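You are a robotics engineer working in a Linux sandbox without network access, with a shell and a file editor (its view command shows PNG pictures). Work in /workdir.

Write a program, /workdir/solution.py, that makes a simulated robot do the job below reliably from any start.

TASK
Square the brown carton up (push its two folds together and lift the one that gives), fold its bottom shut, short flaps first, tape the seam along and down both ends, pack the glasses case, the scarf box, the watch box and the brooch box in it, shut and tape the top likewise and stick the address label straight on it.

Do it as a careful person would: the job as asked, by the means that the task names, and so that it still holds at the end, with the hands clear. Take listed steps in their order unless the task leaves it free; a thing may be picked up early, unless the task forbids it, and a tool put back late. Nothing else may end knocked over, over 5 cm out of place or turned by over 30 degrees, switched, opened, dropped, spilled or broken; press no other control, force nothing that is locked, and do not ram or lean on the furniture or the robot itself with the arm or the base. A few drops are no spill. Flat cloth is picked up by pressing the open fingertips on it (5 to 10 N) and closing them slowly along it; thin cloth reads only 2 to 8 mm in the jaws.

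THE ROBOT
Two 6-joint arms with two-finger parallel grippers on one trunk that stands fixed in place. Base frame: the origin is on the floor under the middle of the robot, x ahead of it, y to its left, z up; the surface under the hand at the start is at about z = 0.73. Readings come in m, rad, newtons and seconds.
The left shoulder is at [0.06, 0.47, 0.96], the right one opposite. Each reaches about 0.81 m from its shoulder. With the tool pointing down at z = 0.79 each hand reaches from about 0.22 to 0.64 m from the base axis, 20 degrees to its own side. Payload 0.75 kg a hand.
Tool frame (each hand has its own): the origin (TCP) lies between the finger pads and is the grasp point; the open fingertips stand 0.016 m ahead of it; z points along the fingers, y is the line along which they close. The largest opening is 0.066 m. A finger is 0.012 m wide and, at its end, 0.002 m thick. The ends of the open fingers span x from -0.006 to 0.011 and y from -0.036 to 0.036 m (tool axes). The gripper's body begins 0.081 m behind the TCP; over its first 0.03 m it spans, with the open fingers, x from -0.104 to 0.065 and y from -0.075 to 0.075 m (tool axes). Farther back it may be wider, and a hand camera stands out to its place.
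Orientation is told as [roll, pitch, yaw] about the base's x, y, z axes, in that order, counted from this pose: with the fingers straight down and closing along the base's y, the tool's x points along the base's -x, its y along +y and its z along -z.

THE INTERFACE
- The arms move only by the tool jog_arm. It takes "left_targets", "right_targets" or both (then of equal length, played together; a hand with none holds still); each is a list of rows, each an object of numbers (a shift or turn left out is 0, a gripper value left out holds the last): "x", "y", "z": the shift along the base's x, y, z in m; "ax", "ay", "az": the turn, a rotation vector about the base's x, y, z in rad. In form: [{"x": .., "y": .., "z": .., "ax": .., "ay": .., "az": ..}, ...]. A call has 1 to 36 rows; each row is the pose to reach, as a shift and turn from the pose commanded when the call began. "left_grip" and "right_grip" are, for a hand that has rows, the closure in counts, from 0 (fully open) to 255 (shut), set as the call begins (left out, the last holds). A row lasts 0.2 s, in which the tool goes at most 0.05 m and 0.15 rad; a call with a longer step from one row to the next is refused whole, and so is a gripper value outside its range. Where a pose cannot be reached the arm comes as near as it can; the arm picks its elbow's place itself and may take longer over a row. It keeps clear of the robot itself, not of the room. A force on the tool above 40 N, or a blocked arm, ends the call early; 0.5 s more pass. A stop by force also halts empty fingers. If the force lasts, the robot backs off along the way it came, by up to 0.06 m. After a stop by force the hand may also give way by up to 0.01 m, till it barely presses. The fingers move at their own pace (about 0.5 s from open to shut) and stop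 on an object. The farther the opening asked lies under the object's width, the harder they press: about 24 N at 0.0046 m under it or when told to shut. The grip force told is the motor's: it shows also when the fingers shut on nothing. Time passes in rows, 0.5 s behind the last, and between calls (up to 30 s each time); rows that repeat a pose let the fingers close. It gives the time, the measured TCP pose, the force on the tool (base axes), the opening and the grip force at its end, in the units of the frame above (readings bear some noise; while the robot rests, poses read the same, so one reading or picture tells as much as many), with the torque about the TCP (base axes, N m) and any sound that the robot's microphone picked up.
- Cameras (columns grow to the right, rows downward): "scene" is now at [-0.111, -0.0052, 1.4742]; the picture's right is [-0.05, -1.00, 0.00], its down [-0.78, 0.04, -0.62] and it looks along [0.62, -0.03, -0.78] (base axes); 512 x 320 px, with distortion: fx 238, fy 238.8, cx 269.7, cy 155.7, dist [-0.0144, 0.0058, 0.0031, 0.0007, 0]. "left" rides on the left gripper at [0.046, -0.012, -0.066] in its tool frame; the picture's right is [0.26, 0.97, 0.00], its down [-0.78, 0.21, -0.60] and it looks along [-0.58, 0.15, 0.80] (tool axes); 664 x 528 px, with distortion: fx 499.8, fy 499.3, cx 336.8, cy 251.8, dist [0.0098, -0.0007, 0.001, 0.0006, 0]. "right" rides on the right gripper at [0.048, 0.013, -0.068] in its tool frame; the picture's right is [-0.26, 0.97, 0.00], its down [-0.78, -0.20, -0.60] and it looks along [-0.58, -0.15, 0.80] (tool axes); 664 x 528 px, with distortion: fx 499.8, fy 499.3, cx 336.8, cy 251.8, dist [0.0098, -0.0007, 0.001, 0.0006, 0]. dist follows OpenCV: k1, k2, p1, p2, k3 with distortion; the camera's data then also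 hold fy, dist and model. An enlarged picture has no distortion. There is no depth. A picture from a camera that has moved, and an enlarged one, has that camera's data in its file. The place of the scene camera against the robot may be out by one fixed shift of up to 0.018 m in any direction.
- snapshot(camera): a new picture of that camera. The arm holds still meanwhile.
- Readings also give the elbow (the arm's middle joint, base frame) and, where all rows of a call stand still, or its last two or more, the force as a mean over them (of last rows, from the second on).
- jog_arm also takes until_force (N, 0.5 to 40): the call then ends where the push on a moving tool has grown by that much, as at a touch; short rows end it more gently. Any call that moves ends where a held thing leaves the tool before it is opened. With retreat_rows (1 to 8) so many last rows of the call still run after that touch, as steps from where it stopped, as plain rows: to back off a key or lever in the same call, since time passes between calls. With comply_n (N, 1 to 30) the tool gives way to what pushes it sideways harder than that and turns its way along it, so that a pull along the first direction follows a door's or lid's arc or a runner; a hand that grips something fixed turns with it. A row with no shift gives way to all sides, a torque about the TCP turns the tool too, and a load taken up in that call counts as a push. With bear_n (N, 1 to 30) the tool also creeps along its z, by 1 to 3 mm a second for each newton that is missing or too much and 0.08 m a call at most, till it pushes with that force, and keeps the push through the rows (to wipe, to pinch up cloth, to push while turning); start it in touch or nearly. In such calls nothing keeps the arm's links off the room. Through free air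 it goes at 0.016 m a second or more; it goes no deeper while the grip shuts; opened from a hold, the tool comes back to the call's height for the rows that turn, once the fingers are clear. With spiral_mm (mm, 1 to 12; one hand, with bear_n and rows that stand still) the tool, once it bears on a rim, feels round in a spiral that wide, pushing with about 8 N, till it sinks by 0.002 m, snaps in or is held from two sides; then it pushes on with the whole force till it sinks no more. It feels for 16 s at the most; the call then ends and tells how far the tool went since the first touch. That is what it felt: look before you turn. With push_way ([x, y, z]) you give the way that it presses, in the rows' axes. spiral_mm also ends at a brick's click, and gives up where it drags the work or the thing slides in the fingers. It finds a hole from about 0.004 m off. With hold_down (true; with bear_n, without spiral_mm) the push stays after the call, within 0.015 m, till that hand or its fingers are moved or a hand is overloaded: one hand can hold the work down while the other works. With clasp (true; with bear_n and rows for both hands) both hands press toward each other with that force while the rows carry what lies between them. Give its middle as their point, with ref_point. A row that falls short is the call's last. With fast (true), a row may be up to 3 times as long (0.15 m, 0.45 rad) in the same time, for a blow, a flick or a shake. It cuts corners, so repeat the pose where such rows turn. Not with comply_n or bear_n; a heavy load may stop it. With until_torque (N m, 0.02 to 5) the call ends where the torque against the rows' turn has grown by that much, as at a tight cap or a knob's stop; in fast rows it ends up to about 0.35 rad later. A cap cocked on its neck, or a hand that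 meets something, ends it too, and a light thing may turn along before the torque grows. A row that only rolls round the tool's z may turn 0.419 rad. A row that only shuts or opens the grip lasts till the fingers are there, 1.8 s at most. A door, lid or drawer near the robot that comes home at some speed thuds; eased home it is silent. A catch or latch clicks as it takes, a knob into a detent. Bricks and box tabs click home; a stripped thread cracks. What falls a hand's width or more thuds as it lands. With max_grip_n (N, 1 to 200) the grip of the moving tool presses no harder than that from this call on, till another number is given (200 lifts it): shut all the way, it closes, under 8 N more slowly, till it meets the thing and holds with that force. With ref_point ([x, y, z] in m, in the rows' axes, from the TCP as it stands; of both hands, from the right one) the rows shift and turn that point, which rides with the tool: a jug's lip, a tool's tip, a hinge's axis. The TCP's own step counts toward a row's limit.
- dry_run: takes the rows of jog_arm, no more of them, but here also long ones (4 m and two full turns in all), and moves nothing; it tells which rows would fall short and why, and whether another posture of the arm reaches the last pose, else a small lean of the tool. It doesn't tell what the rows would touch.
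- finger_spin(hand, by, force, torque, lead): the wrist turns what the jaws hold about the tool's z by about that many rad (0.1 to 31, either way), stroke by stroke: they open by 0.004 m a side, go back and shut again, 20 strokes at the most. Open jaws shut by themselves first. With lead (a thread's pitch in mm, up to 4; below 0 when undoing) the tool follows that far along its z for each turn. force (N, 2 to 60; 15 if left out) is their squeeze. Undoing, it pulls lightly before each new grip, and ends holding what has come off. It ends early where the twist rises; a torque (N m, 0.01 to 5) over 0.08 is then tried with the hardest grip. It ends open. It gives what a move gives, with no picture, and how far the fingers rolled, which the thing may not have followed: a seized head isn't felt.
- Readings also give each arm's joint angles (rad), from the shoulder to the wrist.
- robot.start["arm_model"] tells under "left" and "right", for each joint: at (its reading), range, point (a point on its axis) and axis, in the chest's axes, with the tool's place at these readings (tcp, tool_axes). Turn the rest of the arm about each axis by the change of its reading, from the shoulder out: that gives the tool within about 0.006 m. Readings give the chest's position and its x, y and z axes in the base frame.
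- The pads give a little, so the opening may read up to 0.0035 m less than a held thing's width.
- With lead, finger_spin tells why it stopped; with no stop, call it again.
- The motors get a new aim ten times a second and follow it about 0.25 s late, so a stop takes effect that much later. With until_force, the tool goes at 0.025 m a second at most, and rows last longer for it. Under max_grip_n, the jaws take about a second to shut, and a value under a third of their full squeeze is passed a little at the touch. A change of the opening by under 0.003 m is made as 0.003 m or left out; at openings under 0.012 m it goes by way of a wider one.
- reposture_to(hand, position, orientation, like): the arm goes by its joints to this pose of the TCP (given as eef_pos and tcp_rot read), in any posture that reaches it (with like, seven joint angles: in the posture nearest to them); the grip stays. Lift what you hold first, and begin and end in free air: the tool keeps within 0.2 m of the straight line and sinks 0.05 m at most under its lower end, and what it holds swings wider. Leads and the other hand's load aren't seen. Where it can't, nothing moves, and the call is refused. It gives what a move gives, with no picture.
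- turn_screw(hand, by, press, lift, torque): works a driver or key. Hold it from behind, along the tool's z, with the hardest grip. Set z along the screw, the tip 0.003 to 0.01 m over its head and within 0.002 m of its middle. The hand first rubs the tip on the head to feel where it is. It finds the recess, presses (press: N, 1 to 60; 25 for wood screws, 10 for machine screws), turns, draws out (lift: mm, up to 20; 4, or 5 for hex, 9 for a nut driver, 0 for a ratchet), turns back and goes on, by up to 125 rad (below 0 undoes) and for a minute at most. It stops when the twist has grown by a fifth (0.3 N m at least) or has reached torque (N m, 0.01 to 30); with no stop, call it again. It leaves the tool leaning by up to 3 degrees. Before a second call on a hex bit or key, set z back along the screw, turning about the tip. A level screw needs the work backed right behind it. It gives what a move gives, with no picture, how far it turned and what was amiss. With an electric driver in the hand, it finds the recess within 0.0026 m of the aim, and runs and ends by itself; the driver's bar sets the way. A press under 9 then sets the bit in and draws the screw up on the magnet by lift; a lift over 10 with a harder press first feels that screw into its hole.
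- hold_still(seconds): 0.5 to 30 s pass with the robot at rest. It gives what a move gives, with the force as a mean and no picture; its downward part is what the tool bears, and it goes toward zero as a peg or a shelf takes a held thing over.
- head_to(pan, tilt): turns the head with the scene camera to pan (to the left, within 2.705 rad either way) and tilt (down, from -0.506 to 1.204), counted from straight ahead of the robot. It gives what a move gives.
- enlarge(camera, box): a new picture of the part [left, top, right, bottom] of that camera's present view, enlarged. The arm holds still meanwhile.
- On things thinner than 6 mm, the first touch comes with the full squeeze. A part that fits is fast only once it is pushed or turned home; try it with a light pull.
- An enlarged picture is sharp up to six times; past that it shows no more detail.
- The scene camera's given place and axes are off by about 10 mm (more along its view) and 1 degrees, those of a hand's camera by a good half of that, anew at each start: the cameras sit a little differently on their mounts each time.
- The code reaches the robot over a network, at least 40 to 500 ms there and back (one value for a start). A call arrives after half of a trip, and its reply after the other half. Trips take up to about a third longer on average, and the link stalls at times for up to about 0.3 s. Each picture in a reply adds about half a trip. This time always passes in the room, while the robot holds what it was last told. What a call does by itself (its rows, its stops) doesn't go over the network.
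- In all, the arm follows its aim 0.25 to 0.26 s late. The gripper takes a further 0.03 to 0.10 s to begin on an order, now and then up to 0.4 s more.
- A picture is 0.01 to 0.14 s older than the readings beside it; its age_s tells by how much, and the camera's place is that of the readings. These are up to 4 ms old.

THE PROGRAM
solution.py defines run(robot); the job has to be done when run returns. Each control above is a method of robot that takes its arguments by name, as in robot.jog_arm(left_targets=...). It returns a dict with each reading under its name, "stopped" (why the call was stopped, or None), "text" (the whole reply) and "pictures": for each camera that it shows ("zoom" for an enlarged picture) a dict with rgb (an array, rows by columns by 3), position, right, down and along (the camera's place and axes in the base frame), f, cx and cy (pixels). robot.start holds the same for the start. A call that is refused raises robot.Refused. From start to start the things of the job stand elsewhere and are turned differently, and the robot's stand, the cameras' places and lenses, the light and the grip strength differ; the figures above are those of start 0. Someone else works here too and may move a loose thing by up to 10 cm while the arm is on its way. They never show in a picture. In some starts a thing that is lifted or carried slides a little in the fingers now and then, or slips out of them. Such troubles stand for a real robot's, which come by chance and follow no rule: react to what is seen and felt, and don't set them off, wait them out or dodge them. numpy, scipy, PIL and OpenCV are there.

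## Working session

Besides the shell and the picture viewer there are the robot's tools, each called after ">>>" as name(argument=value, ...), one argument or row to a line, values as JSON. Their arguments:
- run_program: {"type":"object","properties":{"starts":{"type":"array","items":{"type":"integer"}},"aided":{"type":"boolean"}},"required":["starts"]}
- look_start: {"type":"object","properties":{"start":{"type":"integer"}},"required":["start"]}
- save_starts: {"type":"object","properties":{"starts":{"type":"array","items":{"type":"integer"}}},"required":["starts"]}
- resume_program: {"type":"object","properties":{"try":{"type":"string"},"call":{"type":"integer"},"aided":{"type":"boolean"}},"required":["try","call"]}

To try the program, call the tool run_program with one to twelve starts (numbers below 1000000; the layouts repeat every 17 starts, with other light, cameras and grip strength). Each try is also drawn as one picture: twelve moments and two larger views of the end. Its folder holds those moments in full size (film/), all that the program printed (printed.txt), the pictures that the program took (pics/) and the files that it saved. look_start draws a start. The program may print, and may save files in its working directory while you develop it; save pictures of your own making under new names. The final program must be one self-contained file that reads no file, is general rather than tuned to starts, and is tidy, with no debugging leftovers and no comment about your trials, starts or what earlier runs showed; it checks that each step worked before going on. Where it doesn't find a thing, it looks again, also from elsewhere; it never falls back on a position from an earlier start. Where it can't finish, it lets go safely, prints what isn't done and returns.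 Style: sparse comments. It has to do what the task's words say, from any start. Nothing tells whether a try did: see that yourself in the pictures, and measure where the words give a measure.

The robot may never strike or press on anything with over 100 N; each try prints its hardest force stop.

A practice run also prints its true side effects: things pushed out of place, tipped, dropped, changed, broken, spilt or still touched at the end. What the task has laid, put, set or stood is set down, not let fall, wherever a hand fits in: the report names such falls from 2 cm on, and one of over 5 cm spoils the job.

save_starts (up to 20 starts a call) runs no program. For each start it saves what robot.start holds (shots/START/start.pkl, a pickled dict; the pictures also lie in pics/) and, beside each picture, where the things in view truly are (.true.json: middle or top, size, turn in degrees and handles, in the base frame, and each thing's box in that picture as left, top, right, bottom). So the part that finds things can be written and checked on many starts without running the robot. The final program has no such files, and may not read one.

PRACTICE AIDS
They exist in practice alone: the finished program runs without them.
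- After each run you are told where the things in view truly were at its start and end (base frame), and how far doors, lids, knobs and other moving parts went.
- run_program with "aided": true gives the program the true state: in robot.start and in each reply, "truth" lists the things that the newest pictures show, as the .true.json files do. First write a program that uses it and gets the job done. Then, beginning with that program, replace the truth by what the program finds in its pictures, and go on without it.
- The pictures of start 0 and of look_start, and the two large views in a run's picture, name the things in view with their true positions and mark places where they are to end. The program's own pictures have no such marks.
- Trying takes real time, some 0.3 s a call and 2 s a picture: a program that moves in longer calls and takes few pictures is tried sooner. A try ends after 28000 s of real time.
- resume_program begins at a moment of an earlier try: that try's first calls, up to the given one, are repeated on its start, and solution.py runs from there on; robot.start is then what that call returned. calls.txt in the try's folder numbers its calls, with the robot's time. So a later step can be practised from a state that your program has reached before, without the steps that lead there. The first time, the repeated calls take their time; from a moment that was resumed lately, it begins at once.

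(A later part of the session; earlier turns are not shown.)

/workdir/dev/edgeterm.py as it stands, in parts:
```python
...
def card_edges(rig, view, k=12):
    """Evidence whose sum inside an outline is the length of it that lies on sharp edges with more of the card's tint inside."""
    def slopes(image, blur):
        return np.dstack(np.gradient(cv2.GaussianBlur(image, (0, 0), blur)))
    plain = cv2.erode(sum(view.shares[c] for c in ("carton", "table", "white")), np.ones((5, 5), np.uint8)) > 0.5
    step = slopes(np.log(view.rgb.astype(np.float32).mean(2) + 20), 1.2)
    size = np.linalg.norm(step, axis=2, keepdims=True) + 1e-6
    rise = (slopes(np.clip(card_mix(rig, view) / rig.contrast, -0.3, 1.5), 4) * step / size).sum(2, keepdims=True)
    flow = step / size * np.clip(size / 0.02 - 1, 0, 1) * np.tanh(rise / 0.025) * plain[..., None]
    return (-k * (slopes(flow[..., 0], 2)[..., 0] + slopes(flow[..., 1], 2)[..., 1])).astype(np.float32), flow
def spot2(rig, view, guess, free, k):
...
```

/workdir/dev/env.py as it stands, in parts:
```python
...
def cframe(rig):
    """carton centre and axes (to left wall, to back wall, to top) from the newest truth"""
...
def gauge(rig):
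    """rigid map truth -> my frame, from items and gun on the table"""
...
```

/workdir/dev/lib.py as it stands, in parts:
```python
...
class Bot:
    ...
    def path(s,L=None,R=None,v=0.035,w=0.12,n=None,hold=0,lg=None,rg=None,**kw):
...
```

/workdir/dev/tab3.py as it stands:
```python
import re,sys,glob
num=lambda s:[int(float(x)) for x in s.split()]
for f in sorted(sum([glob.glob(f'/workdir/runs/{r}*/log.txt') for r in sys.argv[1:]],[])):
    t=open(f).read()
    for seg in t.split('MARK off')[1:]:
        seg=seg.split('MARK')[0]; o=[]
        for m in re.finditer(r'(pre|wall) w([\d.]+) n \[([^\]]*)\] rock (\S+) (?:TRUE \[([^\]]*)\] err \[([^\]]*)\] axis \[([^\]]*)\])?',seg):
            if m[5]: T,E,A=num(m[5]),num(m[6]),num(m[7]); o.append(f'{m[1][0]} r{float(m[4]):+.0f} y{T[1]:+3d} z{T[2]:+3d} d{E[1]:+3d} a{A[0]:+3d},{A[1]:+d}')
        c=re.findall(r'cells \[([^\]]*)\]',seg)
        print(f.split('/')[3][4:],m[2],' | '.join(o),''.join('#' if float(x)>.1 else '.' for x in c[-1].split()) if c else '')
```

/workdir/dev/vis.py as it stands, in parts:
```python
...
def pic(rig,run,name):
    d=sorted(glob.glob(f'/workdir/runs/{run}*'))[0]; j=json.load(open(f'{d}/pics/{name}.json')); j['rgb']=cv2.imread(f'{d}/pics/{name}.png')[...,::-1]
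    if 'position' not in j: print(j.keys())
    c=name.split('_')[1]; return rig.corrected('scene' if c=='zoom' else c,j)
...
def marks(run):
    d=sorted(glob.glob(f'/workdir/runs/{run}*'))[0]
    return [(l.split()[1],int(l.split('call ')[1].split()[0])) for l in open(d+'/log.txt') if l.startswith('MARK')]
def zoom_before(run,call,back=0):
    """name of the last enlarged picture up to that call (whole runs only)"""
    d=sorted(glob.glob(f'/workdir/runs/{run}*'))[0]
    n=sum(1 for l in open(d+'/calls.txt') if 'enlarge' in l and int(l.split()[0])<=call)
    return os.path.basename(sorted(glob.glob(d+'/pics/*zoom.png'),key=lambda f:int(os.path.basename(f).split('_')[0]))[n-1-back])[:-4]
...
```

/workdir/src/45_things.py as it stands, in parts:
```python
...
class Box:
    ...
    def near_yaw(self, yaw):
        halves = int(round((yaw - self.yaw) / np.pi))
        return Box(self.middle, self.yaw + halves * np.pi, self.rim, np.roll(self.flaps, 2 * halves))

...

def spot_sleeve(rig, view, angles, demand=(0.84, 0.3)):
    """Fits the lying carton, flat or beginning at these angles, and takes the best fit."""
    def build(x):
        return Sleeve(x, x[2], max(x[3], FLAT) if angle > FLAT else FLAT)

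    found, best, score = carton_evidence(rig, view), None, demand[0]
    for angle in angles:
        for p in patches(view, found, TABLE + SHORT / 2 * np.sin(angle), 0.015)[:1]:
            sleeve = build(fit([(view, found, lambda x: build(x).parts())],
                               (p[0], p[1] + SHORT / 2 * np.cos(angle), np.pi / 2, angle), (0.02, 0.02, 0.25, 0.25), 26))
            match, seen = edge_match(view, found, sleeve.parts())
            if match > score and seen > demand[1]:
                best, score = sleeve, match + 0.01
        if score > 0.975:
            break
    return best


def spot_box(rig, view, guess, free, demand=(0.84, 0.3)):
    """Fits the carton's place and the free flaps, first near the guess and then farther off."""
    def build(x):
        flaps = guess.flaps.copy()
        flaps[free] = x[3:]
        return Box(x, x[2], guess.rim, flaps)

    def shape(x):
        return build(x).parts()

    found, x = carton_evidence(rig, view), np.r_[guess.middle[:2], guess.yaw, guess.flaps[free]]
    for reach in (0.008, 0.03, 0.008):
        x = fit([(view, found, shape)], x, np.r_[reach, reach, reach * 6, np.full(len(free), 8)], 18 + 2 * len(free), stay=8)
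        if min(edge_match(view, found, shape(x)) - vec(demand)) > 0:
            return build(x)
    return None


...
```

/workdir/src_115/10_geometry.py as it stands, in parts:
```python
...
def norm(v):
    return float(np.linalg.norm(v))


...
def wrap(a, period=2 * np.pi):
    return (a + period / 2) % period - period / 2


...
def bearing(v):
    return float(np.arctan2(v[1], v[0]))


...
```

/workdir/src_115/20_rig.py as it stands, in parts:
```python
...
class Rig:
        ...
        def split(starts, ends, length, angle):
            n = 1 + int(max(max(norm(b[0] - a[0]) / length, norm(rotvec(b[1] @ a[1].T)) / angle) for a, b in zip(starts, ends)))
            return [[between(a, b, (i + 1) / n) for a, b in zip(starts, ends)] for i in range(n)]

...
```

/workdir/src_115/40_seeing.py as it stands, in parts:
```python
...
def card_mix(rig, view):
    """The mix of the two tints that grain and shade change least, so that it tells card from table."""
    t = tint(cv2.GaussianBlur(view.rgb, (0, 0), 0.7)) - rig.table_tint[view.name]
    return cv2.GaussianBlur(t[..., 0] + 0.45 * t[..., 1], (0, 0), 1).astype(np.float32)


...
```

View /workdir/v/a.png

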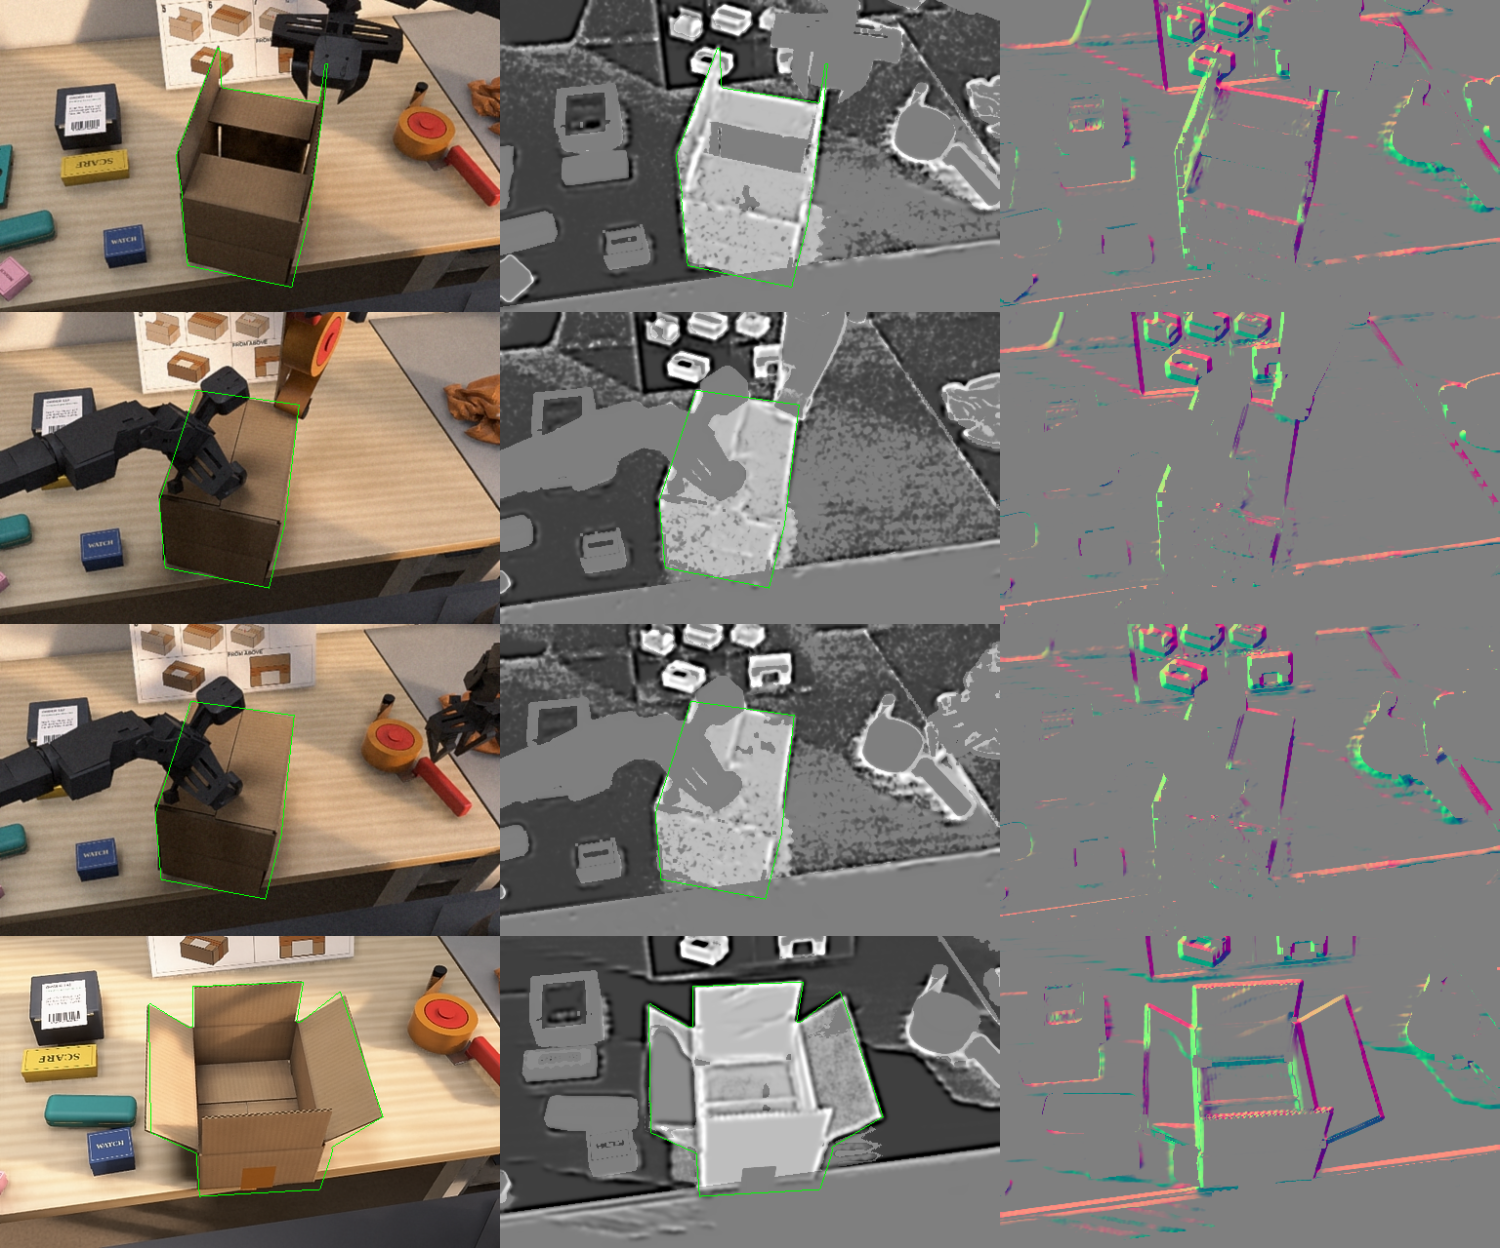

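```bash
cd /workdir && ls runs | tail -70 | tr '\n' ' '; sed -i 's|np.clip(card_mix(rig, view) / rig.contrast, -0.3, 1.5), 4)|np.clip(card_mix(rig, view) / rig.contrast, -0.3, 1.5)+0.4*carton_evidence(rig,view), 4)|' dev/edgeterm.py; grep MARK runs/113_start42/log.txt | cut -c1-60
```

```text
104_start10 104_start11 104_start2 104_start3 104_start4 104_start5 104_start6 104_start7 104_start8 104_start9 105_start12 105_start13 105_start14 105_start15 105_start16 105_start18 105_start19 105_start20 105_start21 105_start22 105_start23 105_start25 106_start15 107_start16 108_start16 109_start14 110_start24 110_start25 110_start26 110_start27 110_start28 110_start29 110_start30 110_start31 110_start32 110_start33 110_start34 110_start35 111_start35 112_start35 113_start36 113_start37 113_start38 113_start39 113_start40 113_start41 113_start42 113_start43 113_start44 113_start45 113_start46 113_start47 114_start44 115_start43 116_start48 116_start49 116_start50 116_start51 116_start52 116_start53 116_start54 116_start55 116_start56 116_start57 116_start58 116_start59 117_start50 117_start55 117_start59 118_start55 MARK 0:find_the_things cpu 13 call 48 t=86.6
MARK 1:square_the_carton_up cpu 7 call 78 t=152.8
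MARK 2:stand_it_on_its_top cpu 2 call 94 t=176.5
MARK 3:fold_the_bottom's_short_flaps cpu 2 call 120 t=218.7
MARK 4:turn_it_for_taping cpu 1 call 132 t=239.6
MARK gun call 164 t=292.7
MARK off call 261 t=393.3
MARK 5:shut_and_tape_the_bottom cpu 12 call 297 t=451.2
MARK 6:turn_it_upright cpu 2 call 314 t=479.7
MARK 7:spread_the_top's_long_flaps cpu 1 call 327 t=512.2
MARK 8:pack_the_four_things cpu 16 call 615 t=1013.9
MARK 9:turn_it_for_taping cpu 1 call 627 t=1030.7
MARK 10:fold_the_top's_short_flaps cpu 1 call 641 t=1060.2
MARK gun call 691 t=1135.9
MARK off call 778 t=1227.2
MARK 11:shut_and_tape_the_top cpu 12 call 811 t=1281.5
MARK 12:stick_the_label_on cpu 4 call 857 t=1363.7
```

```bash
cd /workdir && cat > dev/boxeval.py <<'E'
import sys; sys.path.insert(0,'/workdir/dev')
from edgeterm import *
import io,contextlib
def state(run,m):
    d=sorted(glob.glob(f'/workdir/runs/{run}*'))[0]; L=[l for l in open(d+'/log.txt') if l.startswith('MARK')][m]; t=float(L.split('t=')[1]); c=int(L.split('call ')[1].split()[0])
    for f in sorted(glob.glob(f'/workdir/state/{t}_*.pkl'),key=os.path.getmtime)[::-1]:
        dd,n,tr=pickle.load(open(f,'rb'))
        if n==c:
            r=Rig.__new__(Rig); r.contrast=.046; r.__dict__.update(dd); r.robot=type('S',(),dict(truth=tr,fresh=tr)); return r,c
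def one(run):
    out=[]; r0,_=state(run,0)
    with contextlib.redirect_stdout(io.StringIO()): G=gauge(r0)
    for m,(name,call) in enumerate(marks(run)):
        if name.split(':')[0] not in('2','3','4','gun','off','5','6','7','9','10','11'): continue
        r,c=state(run,m); g=r.things['carton']; v=pic(r,run,zoom_before(run,c))
        cc,R=cframe(r); cc=G[0]@cc+G[1]; yaw=bearing(G[0]@R[:,0])
        free=[k for k in range(4) if g.flaps[k]<85] if name[0] not in 'go' and name.split(':')[0] not in('5','11') else []
        for k in (0,5,10):
            b=spot2(r,v,g,free,k)[0]; e=b.middle-cc; g0=g.near_yaw(0)
            out.append((run,name.split(':')[0],k,e@g0.along*1000,e@g0.across*1000,deg(wrap(b.yaw-yaw,np.pi))))
    return out
if __name__=='__main__':
    from multiprocessing import Pool
    runs=[os.path.basename(d) for d in sorted(glob.glob('/workdir/runs/113_*')+glob.glob('/workdir/runs/110_*')+glob.glob('/workdir/runs/117_*'))]
    pickle.dump(sum(Pool(2).map(one,runs),[]),open('/tmp/be.pkl','wb'))
E
time OMP_NUM_THREADS=1 timeout 570 python dev/boxeval.py 2>&1 | tail -5
cat > /tmp/b.py <<'E'
import pickle,numpy as np
o=pickle.load(open('/tmp/be.pkl','rb')); np.set_printoptions(precision=1,suppress=True)
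for n in ('2','3','4','gun','off','5','6','7','9','10','11'):
    print(n.ljust(4),*[f"| {np.median(a,0)} {np.percentile(abs(a-np.median(a,0)),90,axis=0)} {abs(a).max(0)}".ljust(56) for a in [np.array([x[3:] for x in o if x[1]==n and x[2]==k]) for k in (0,5,10)]])
E
python /tmp/b.py
```

```text
2    | [ 0.9 -6.6 -2.1] [ 5.5 14.7  3.6] [10.4 14.7  5.7]     | [ 0.7 -4.6 -1.6] [ 6.5 14.3  4.1] [11.4 14.4  5.8]     | [ 1.1 -4.9 -1.3] [ 9.7 14.9  4.5] [13.  14.4  6.6]    
3    | [ 1.  -4.  -1.1] [ 5.9 14.1  2.6] [ 7.9 14.   3.6]     | [ 0.8 -3.5 -0.6] [ 6.1 14.   2.1] [ 8.4 14.5  3.6]     | [ 1.  -3.4 -0.8] [ 6.  14.   2.4] [ 8.8 15.2  3.6]    
4    | [-2.6 12.9  9.9] [6.6 9.7 6.4] [11.  17.8 10.7]        | [-2.  12.9  9.8] [5.9 9.7 6.6] [ 8.7 16.9 10.5]        | [-2.  12.8  9.7] [ 5.4 10.3  6.5] [ 9.1 16.9 10.5]    
gun  | [-3.4  0.6  0.2] [4.9 4.5 2.8] [12.2 45.6 24.7]        | [-3.   1.1  0.2] [4.3 4.  2. ] [ 9.3 44.6 25.2]        | [-2.5  1.3  0.3] [4.9 3.3 1.6] [ 9.6 43.  25.9]       
off  | [-0.   1.2 -0. ] [3.2 3.4 1.2] [ 8.6 14.7 14.4]        | [ 0.1  1.1 -0. ] [3.7 3.5 1.3] [10.3 11.4 15.5]        | [0.4 1.2 0. ] [3.6 3.1 1.2] [11.8  9.3 16.5]          
5    | [-1.6  0.5  0.2] [5.1 2.4 1.1] [7.4 3.3 1.7]           | [-0.6  1.4  0.1] [5.5 1.9 1. ] [7.3 3.4 1.2]           | [-0.6  1.4  0. ] [5.5 1.8 0.8] [7.3 3.5 0.9]          
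6    | [-0.3  1.2 -0.5] [5.8 2.4 0.9] [9.1 4.9 1.5]           | [-0.2  1.1 -0.3] [6.  1.7 1. ] [9.1 2.6 1.4]           | [ 0.2  0.6 -0.3] [5.7 1.6 1. ] [11.3  2.6  1.4]       
7    | [ 0.4  2.1 -0.2] [3.1 1.4 0.8] [4.2 3.4 1.1]           | [ 0.4  1.9 -0.2] [3.  1.7 0.5] [3.9 3.  0.7]           | [ 0.4  1.7 -0.2] [3.5 1.7 0.5] [3.8 3.  0.6]          
9    | [-1.   2.8 -0. ] [3.8 3.  1.3] [ 9.  27.2  5.4]        | [-0.6  3.1  0.1] [2.6 2.5 1.1] [ 9.  27.3  5.5]        | [-0.7  3.1  0. ] [2.5 2.2 1.2] [ 8.8 27.3  5.5]       
10   | [-3.6 -0.2 -0.6] [4.  2.6 1.1] [ 9.2 16.4 11.5]        | [-2.6  0.1 -0.7] [3.3 3.  1.2] [ 7.7 15.8 11.7]        | [-2.5  0.5 -0.7] [3.1 2.9 1.2] [ 8.  16.6 11.6]       
11   | [-3.8 -0.1  0.1] [2.6 2.1 1.1] [9.1 2.9 1.2]           | [-3.4  0.3  0.2] [2.  1.8 1. ] [7.8 2.7 1.1]           | [-3.5  0.3  0.2] [1.9 1.6 0.9] [7.1 2.6 1.1]          
real	3m40.714s
user	6m41.613s
sys	0m2.434s
```

```bash
cd /workdir && python - <<'E'
p='src/45_things.py'; s=open(p).read()
s=s.replace('''def spot_sleeve(rig''','''def card_edges(rig, view, found):
    """Evidence whose sum inside an outline tells how much of the outline lies on sharp edges that have the card inside."""
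    def slopes(image, blur):
        return np.dstack(np.gradient(cv2.GaussianBlur(image.astype(np.float32), (0, 0), blur)))

    plain = cv2.erode(sum(view.shares[c] for c in ("carton", "table", "white")), np.ones((5, 5), np.uint8)) > 0.5
    steps = slopes(np.log(view.rgb.mean(2) + 20), 1.2)
    size = np.linalg.norm(steps, axis=2) + 1e-6
    rise = (slopes(np.clip(card_mix(rig, view) / rig.contrast, -0.3, 1.5) + 0.4 * found, 4) * steps).sum(2) / size
    inward = steps * (plain * np.clip(size / 0.02 - 1, 0, 1) * np.tanh(rise / 0.025) / size)[..., None]
    return -slopes(inward[..., 0], 2)[..., 0] - slopes(inward[..., 1], 2)[..., 1]


def spot_sleeve(rig''',1)
s=s.replace('''    for reach in (0.008, 0.03, 0.008):
        x = fit([(view, found, shape)], x,''','''    sharp = found + 8 * card_edges(rig, view, found)
    for reach, layer in ((0.008, sharp), (0.03, found), (0.008, sharp)):
        x = fit([(view, layer, shape)], x,''',1)
open(p,'w').write(s)
E
sed -n '/^def spot_box/,/^def item_ev/p' src/45_things.py; cat runs/118_start55/log.txt | cut -c1-150 | grep -v "^      q" | head -60
```

```text
def spot_box(rig, view, guess, free, demand=(0.84, 0.3)):
    """Fits the carton's place and the free flaps, first near the guess and then farther off."""
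    def build(x):
        flaps = guess.flaps.copy()
        flaps[free] = x[3:]
        return Box(x, x[2], guess.rim, flaps)

    def shape(x):
        return build(x).parts()

    found, x = carton_evidence(rig, view), np.r_[guess.middle[:2], guess.yaw, guess.flaps[free]]
    sharp = found + 8 * card_edges(rig, view, found)
    for reach, layer in ((0.008, sharp), (0.03, found), (0.008, sharp)):
        x = fit([(view, layer, shape)], x, np.r_[reach, reach, reach * 6, np.full(len(free), 8)], 18 + 2 * len(free), stay=8)
        if min(edge_match(view, found, shape(x)) - vec(demand)) > 0:
            return build(x)
    return None


def item_evidence(rig, view, name):
resumed, mismatch 0.3
   r 1.3/3.7VARIANT 20 0.15 3.1 grip 20.9
   r -1.2/3.7   pre w18.9 n [-157    1   -9] rock -1.2 TRUE [-155   -2   -4] err [ 5 -0 -3] axis [-1  4] box [ 411 -173]
   r -1.6/3.6   give -3.3   [267]>> heard: rip
   r -1.3/3.6   give -1.6   wall w19.0 n [-136    3  -10] rock -1.3 TRUE [-136   -3   -8] err [ 7 -1 -4] axis [-3  2] box [ 411 -173]
   r -1.2/3.6   give -0.1   wall w19.0 n [-136    2  -18] rock -1.2 TRUE [-137   -4  -17] err [ 7 -2 -4] axis [-3  2] box [ 411 -173]
   [273]>> heard: rip
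   r 2.3/3.6   give -5.0   r 2.8/3.6   give -4.4   r 2.9/3.6   give -0.3   wall w19.0 n [-136    1  -27] rock 2.9 TRUE [-139  -27  -39] err [16 -9 -8]
   r 2.8/3.6   give -0.4   wall w19.0 n [-136    0  -34] rock 2.8 TRUE [-139  -27  -45] err [16 -9 -7] axis [-14  -3] box [ 411 -173]
   r 2.8/3.6   give -0.0   wall w19.0 n [-136    2  -57] rock 2.8 TRUE [-139  -26  -68] err [ 17 -10  -7] axis [-14  -4] box [ 411 -173]
   [288]>> heard: snap
   r 2.2/3.7   hold -0.4 -0.8 match 0.97 0.52   arrived w19.3 n [126   3  91] rock 2.2 TRUE [120   4  95] err [ 1 -0 -1] axis [-1 -0] box [ 411 -173]
   r 2.1/3.7   pre w19.2 n [-153    4   14] rock 2.1 TRUE [-160   -0   17] err [ 3 -0 -2] axis [-1 -1] box [ 411 -173]
   hold 0.6 -0.0 match 0.97 0.20    w19.2 n [-153    6   14] rock 2.1 TRUE [-159   -0   17] err [ 4 -1 -2] axis [-3 -1] box [ 411 -173]
VARIANT 20 0.15 2.2 grip 20.7
   r -1.9/3.6   pre w19.2 n [-158    2  -10] rock -1.9 TRUE [-165   -1  -11] err [ 5 -0 -2] axis [-1  4] box [ 411 -173]
   r -1.7/3.6   give -5.0   r -2.0/3.6   give -5.0   r -2.0/3.6   give -2.0   r -2.1/3.6   give -0.8   wall w19.3 n [-136    2  -10] rock -2.1 TRUE [-
   r -2.1/3.6   give 0.5   wall w19.3 n [-136    2  -18] rock -2.1 TRUE [-135   -1  -18] err [ 5 -0 -2] axis [-1  4] box [ 411 -173]
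   [335]>> heard: rip
   r -2.0/3.7   give -0.4   wall w19.3 n [-136    2  -25] rock -2.0 TRUE [-136   -0  -28] err [ 6 -0 -2] axis [-1  3] box [ 411 -173]
   r -1.9/3.7   give -0.2   wall w19.3 n [-136    3  -32] rock -1.9 TRUE [-136   -0  -36] err [ 6 -1 -3] axis [-1  3] box [ 411 -173]
   r -1.9/3.6   give -0.8   wall w19.5 n [-136    1  -56] rock -1.9 TRUE [-135   -1  -59] err [ 6 -0 -2] axis [-2  3] box [ 411 -173]
   [345]>> heard: snap
   r 1.8/3.7   hold -0.4 -0.5 match 0.96 0.53   arrived w19.2 n [124   5  92] rock 1.8 TRUE [115   5  96] err [ 1 -0 -2] axis [-1  0] box [ 411 -173]
   r 1.4/3.6   pre w19.2 n [-153    0   13] rock 1.4 TRUE [-158   -4   16] err [ 3 -0 -2] axis [-2 -0] box [ 411 -173]
   hold 0.5 0.0 match 0.97 0.21    w19.2 n [-153    2   12] rock 1.4 TRUE [-160   -5   16] err [ 1 -1 -2] axis [-0  0] box [ 411 -173]
VARIANT 20 0.0 3.1 grip 21.1
   r -1.8/3.6   pre w19.2 n [-156    1  -10] rock -1.8 TRUE [-163   -2  -12] err [ 5 -0 -2] axis [-1 -4] box [ 411 -173]
   r -1.8/3.6   give -5.0   r -1.7/3.6   give -5.0   r -1.6/3.6   give -3.5   r 4.5/3.7   give -5.0   r 4.5/3.7   give -5.0failed the roller does not 
   r -2.2/3.4   hold 3.0 -6.1 match 0.95 0.59   arrived w21.8 n [111  21  87] rock -2.2 TRUE [116  22  91] err [2 0 2] axis [-0 -4] box [ 412 -171]
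   r -2.6/3.5   pre w21.8 n [-150    5   14] rock -2.6 TRUE [-143    2   19] err [4 1 1] axis [-2 -2] box [ 412 -171]
   hold -0.5 0.1 match 0.91 0.24    w21.8 n [-150    1   14] rock -2.6 TRUE [-143    2   19] err [4 1 1] axis [-2 -2] box [ 412 -171]
VARIANT 20 0.3 3.1 grip 20.5
   r -4.8/3.5   pre w21.8 n [-159    3  -11] rock -4.8 TRUE [-159    6   -5] err [4 1 1] axis [ 1 13] box [ 412 -171]
   r -5.7/3.5   give -5.0   [432]>> heard: rip
   r -6.0/3.4   give -1.3   wall w22.3 n [-136    1   -9] rock -6.0 TRUE [-136    4   -5] err [8 0 0] axis [-2  9] box [ 412 -171]
   r -5.8/3.4   give -0.9   wall w22.3 n [-136    1  -15] rock -5.8 TRUE [-136    4  -11] err [9 0 0] axis [-2  8] box [ 412 -171]
   [438]>> heard: rip
   r -6.0/3.4   give 0.1   wall w22.3 n [-136    0  -25] rock -6.0 TRUE [-136    1  -20] err [ 9 -0  0] axis [-3  8] box [ 412 -171]
   r -5.9/3.4   give -0.2   wall w22.3 n [-136    0  -31] rock -5.9 TRUE [-136    1  -27] err [ 9 -0 -0] axis [-3  8] box [ 412 -171]
   r -6.1/3.4   give 0.2   wall w22.3 n [-136    1  -56] rock -6.1 TRUE [-136    2  -52] err [ 9 -0 -0] axis [-3  8] box [ 412 -171]
   [447]>> heard: snap
   r 2.2/3.7   hold -0.4 -0.7 match 0.96 0.51   arrived w19.2 n [125   7  93] rock 2.2 TRUE [118   9  97] err [ 3 -0 -2] axis [-3 -1] box [ 412 -171]
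   r 2.3/3.7   pre w19.2 n [-151    3   15] rock 2.3 TRUE [-159   -3   18] err [ 1 -0 -2] axis [-0 -0] box [ 412 -171]
   hold 0.5 0.0 match 0.96 0.20    w19.2 n [-151    5   15] rock 2.3 TRUE [-160   -3   18] err [ 1 -1 -2] axis [-0 -0] box [ 412 -171]
VARIANT 12 0.15 3.1 grip 21.3
   r -1.4/3.7   pre w19.2 n [-158    3   -9] rock -1.4 TRUE [-166   -0  -14] err [ 5  0 -3] axis [0 4] box [ 412 -171]
   r -1.6/3.7   give -5.0   r -1.9/3.6   give -5.0   r -1.8/3.6   give -2.1   r -1.7/3.6   give -0.4   wall w19.3 n [-136   -1  -10] rock -1.7 TRUE [-
   [493]>> heard: rip
   r -2.0/3.6   give -0.0   wall w19.3 n [-136   -1  -19] rock -2.0 TRUE [-135   -5  -20] err [ 6 -1 -2] axis [-1  3] box [ 412 -171]
   r -1.8/3.6   give -0.1   wall w19.3 n [-136    0  -25] rock -1.8 TRUE [-136   -5  -30] err [ 6 -1 -3] axis [-1  3] box [ 412 -171]
   [499]>> heard: rip
   r -1.6/3.6   give -0.9   wall w19.3 n [-136    1  -32] rock -1.6 TRUE [-136   -4  -39] err [ 6 -1 -3] axis [-1  3] box [ 412 -171]
   r -1.6/3.6   give 0.4   wall w19.3 n [-136    0  -57] rock -1.6 TRUE [-136   -4  -62] err [ 6 -1 -3] axis [-1  3] box [ 412 -171]
   [505]>> heard: snap
```

```bash
cd /workdir && cat > /tmp/a.py <<'E'
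import sys; sys.path.insert(0,'/workdir/dev')
from boxeval import *
o=[]
for d in sorted(glob.glob('/workdir/runs/113_*')+glob.glob('/workdir/runs/110_*')+glob.glob('/workdir/runs/117_*')+glob.glob('/workdir/runs/105_*')+glob.glob('/workdir/runs/104_*')):
    run=os.path.basename(d); ms=[m for m,(n,c) in enumerate(marks(run)) if n=='off']
    if ms:
        r,c=state(run,ms[-1]); b=r.things['carton']; o.append((r.now['right_grip_force'],run[9:],round(b.middle[0],3) if b.rim<.9 else ''))
print(*[f'{a}:{b}:{c}' for a,b,c in sorted(o)])
E
python /tmp/a.py; python dev/tab3.py 113 110 | cut -c1-170 | head -60
```

```text
20.7:55: 20.9:23:0.426 21.9:22: 23.3:0:0.413 23.8:18: 24.3:40:0.421 24.6:16: 24.9:46: 25.2:41:0.428 25.9:15: 26.5:9: 26.9:24:0.428 27.6:33:0.421 28.1:5: 28.2:47:0.416 28.6:10: 29.2:7:0.403 29.3:8: 29.8:26:0.425 30.1:21:0.401 31.0:45:0.414 31.3:34: 31.5:6: 31.9:43:0.42 32.1:12:0.4 32.4:11: 32.4:29:0.423 32.6:1: 32.6:37:0.416 32.6:50: 32.7:35: 32.8:13:0.428 32.8:3: 32.8:4:0.414 32.8:59: 32.9:20:0.419 32.9:31: 33.0:28: 33.0:30: 33.1:39:0.42 33.2:32:0.43 33.2:42:0.418 33.4:38:0.422 33.7:36:0.431
start24 21.7 w r-4 y -2 z-14 d +0 a +0,+5 | w r-4 y -1 z-38 d +0 a -1,+4 | w r-4 y -2 z-63 d +0 a -1,+4 ###
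start24 22.0 w r-4 y+12 z-13 d +2 a +1,+2 | w r-4 y+11 z-37 d +2 a +0,+2 | w r-4 y+12 z-64 d +2 a +0,+1 
start26 19.1 w r-4 y -3 z +0 d -2 a -2,+6 | w r-4 y -5 z-24 d -2 a -2,+6 | w r-4 y -7 z-51 d -2 a -3,+7 ###
start26 19.3 w r-4 y +6 z+13 d -1 a +2,+6 | w r-4 y +5 z+13 d -4 a +1,+8 | w r-4 y +1 z+13 d -7 a +0,+11 ..#
start26 19.3 w r-4 y -2 z -7 d +0 a +1,+6 | w r-4 y -3 z-29 d -1 a -1,+5 | w r-4 y -1 z-54 d +0 a +0,+5 ###
start28 19.3  ##########
start28 18.5 w r-4 y -5 z -5 d +1 a +0,+6 | w r-4 y -3 z-30 d +0 a +0,+5 | w r-4 y -5 z-57 d +1 a +0,+6 ##.
start28 21.3 w r-4 y +2 z+12 d +2 a +3,+9 | w r-4 y +4 z+13 d +0 a +1,+9 | w r-4 y +2 z+12 d -2 a +0,+13 ##.
start28 21.3  
start29 19.0 w r-4 y-10 z -1 d -3 a -2,+7 | w r-4 y-10 z-25 d -2 a -2,+7 | w r-4 y-10 z-50 d -2 a -2,+7 ###
start29 19.2 w r-4 y +7 z+12 d +0 a +0,+7 | w r-4 y +4 z+13 d -3 a -1,+9 | w r-4 y -7 z+11 d -8 a -3,+14 ..#
start29 19.2 w r-4 y +8 z+11 d +0 a +0,+7 | w r-4 y +8 z+13 d -3 a +0,+8 | w r-4 y +4 z+12 d -5 a -1,+11 ..#
start29 19.2 w r-4 y +2 z -5 d +1 a -1,+5 | w r-4 y +4 z-28 d +1 a +0,+5 | w r-4 y +4 z-54 d +1 a +0,+5 ###
start30 18.7 w r-4 y -9 z -5 d -1 a +2,+7 | w r-4 y-11 z-28 d -2 a +1,+7 | w r-4 y -9 z-55 d -1 a +2,+7 ###
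start31 18.7  
start32 18.3 w r-4 y -5 z +4 d -1 a -2,+6 | w r-4 y -9 z-22 d -2 a -2,+6 | w r-4 y -9 z-50 d -2 a -2,+6 ###
start32 18.3  
start33 20.4 w r-4 y -4 z -8 d +0 a -2,+1 | w r-4 y -9 z-33 d -2 a -4,-1 | w r-4 y-20 z-59 d -6 a-10,-5 ###
start33 19.2 w r-4 y +2 z +3 d +0 a -1,+5 | w r-4 y +2 z-24 d +0 a -1,+5 | w r-4 y +2 z-51 d +0 a -1,+5 ###
start34 19.0 w r-4 y -7 z +1 d -1 a +0,+7 | w r-4 y-10 z-24 d -1 a -1,+7 | w r-4 y -7 z-51 d -1 a +0,+7 ##.
start34 19.0  ##########
start35 19.0  ##########
start35 19.0  ##########
start35 19.1 w r-4 y -5 z -4 d -2 a -1,+6 | w r-4 y -5 z-29 d -2 a -1,+6 | w r-4 y -5 z-55 d -2 a -1,+6 ###
start36 18.7 p r+2 y +1 z-18 d +0 a -1,+4 | w r-1 y +0 z -5 d +0 a -2,+3 | w r-1 y +0 z-27 d +0 a -1,+3 | w r-1 y +0 z-51 d +0 a -2,+3 ###
start36 19.0 p r+0 y +8 z -8 d +2 a -1,+5 | w r-1 y +9 z -7 d +2 a -2,+3 | w r-1 y +9 z-32 d +1 a -3,+3 | w r-1 y+10 z-57 d +1 a -2,+3 ###
start37 20.9 p r+2 y -3 z +0 d -1 a -1,+9 | w r-2 y -9 z +1 d -2 a -5,+5 | w r-3 y -8 z-23 d -3 a -5,+4 | w r-3 y -8 z-46 d -3 a -5,+4 ###
start37 19.0 p r+4 y +0 z -7 d +0 a -2,+7 | w r-1 y +0 z -4 d -1 a -5,+5 | w r-1 y +0 z-27 d -1 a -5,+5 | w r-1 y +0 z-50 d -1 a -5,+5 ###
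start38 19.4 p r-0 y -1 z-13 d +0 a -1,+5 | w r-2 y -3 z-14 d +0 a -2,+4 | w r-2 y -2 z-35 d -1 a -2,+3 | w r-2 y -2 z-59 d -1 a -2,+3 ###
start38 19.1 p r+4 y -2 z -9 d +0 a -1,+8 | w r-1 y -2 z-11 d -1 a -4,+5 | w r-1 y -1 z-33 d -1 a -5,+4 | w r-1 y -2 z-57 d -1 a -5,+4 ###
start39 21.7 p r-0 y +2 z -7 d -1 a -2,+6 | w r-4 y -5 z -7 d -3 a -5,+3 | w r-5 y -6 z-32 d -3 a -6,+2 | w r-4 y -6 z-54 d -3 a -6,+2 ###
start39 19.1 p r+2 y -2 z -5 d -1 a +0,+8 | w r-2 y +0 z -6 d -1 a -3,+4 | w r-2 y +1 z-28 d -1 a -3,+4 | w r-2 y +0 z-53 d -1 a -3,+4 ###
start40 19.2 p r-1 y +0 z -4 d +0 a -1,+4 | w r-1 y +0 z -5 d +0 a -1,+3 | w r-1 y +1 z-26 d +0 a -1,+3 | w r-1 y -2 z-51 d +0 a -2,+3 #..
start40 18.9 p r+0 y +1 z-13 d +1 a +1,+4 | w r-0 y -2 z-11 d +0 a +0,+4 | w r-0 y -1 z-36 d +0 a -1,+3 | w r-0 y -1 z-58 d +0 a -1,+3 ##.
start40 19.0 p r-0 y -3 z-17 d -1 a -1,+4 | w r+0 y -4 z-15 d -2 a -2,+3 | w r-0 y -3 z-41 d -1 a -2,+3 | w r-0 y -3 z-66 d -2 a -2,+3 ###
start40 18.9 p r+2 y +0 z -8 d +0 a -2,+6 | w r-1 y +1 z -7 d -1 a -4,+3 | w r+0 y -2 z-32 d -2 a -5,+3 | w r+0 y -2 z-56 d -2 a -7,+2 ###
start41 21.8 p r+0 y +0 z -9 d -1 a -3,+3 | w r-5 y +0 z -7 d -1 a -3,+1 | w r-5 y +1 z-30 d -1 a -3,+1 | w r-5 y +1 z-53 d -1 a -3,+1 ###
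start41 21.8 p r+1 y +0 z -8 d -1 a -3,+6 | w r-5 y +0 z -5 d -2 a -7,+1 | w r-5 y +1 z-28 d -2 a -7,+1 | w r-5 y +1 z-52 d -2 a -8,+0 ###
start41 19.1 p r+0 y -9 z -9 d -3 a -4,+7 | w r-2 y -7 z-10 d -3 a -6,+4 | w r-2 y -6 z-31 d -3 a -6,+4 | w r-2 y -7 z-59 d -3 a -6,+4 ###
start41 19.1 p r-1 y -9 z-11 d -2 a -4,+6 | w r-2 y-10 z -9 d -3 a -5,+5 | w r-2 y-10 z-31 d -2 a -5,+5 | w r-2 y-10 z-55 d -3 a -5,+5 ###
start42 18.6 p r+4 y -4 z-10 d -1 a -1,+7 | w r+0 y-11 z -9 d -3 a -5,+5 | w r+0 y-11 z-32 d -3 a -5,+5 | w r+0 y-10 z-56 d -3 a -5,+5 ###
start42 18.6 p r+5 y +1 z -5 d +0 a -1,+6 | w r-0 y +2 z -3 d +0 a -3,+4 | w r-0 y +0 z-26 d +0 a -4,+4 | w r-0 y +0 z-52 d +0 a -3,+4 ###
start43 19.0 p r+5 y -6 z-10 d -2 a -3,+8 | w r+0 y-13 z-11 d -4 a -7,+5 | w r+0 y-12 z-36 d -4 a -7,+4 | w r+0 y-12 z-59 d -4 a -7,+5 ###
start43 18.2 p r+7 y-15 z -7 d -3 a -3,+8 | w r-0 y-12 z -3 d -3 a -5,+5 | w r-0 y -8 z-26 d -3 a -5,+4 | w r-0 y -7 z-49 d -3 a -5,+4 ###
start45 18.9 p r+1 y +2 z -8 d +0 a -3,+6 | w r-1 y +4 z -5 d +0 a -5,+3 | w r-1 y +4 z-28 d +0 a -5,+3 | w r-2 y +4 z-52 d +0 a -5,+3 ###
start45 18.9 p r+2 y -2 z -6 d +0 a -2,+7 | w r-2 y -1 z -2 d -1 a -4,+4 | w r-2 y +0 z-27 d +0 a -4,+4 | w r-2 y +1 z-50 d +0 a -3,+4 ###
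start46 18.5 p r-1 y +0 z -8 d +0 a -1,+4 | w r-1 y -2 z -5 d +0 a -2,+4 | w r-1 y +0 z-27 d +0 a -2,+3 | w r-1 y -1 z-52 d +0 a -2,+3 ###
start47 18.7 p r+1 y -2 z-12 d +0 a -2,+5 | w r-1 y -2 z-11 d +0 a -3,+3 | w r-1 y -1 z-35 d +0 a -3,+3 | w r-1 y -1 z-56 d +0 a -3,+3 ###
start47 19.1 p r+2 y +3 z -8 d +1 a -1,+5 | w r-1 y +7 z -4 d +2 a -2,+2 | w r-1 y +7 z-27 d +2 a -2,+2 | w r-1 y +5 z-52 d +1 a -2,+2 ###
```

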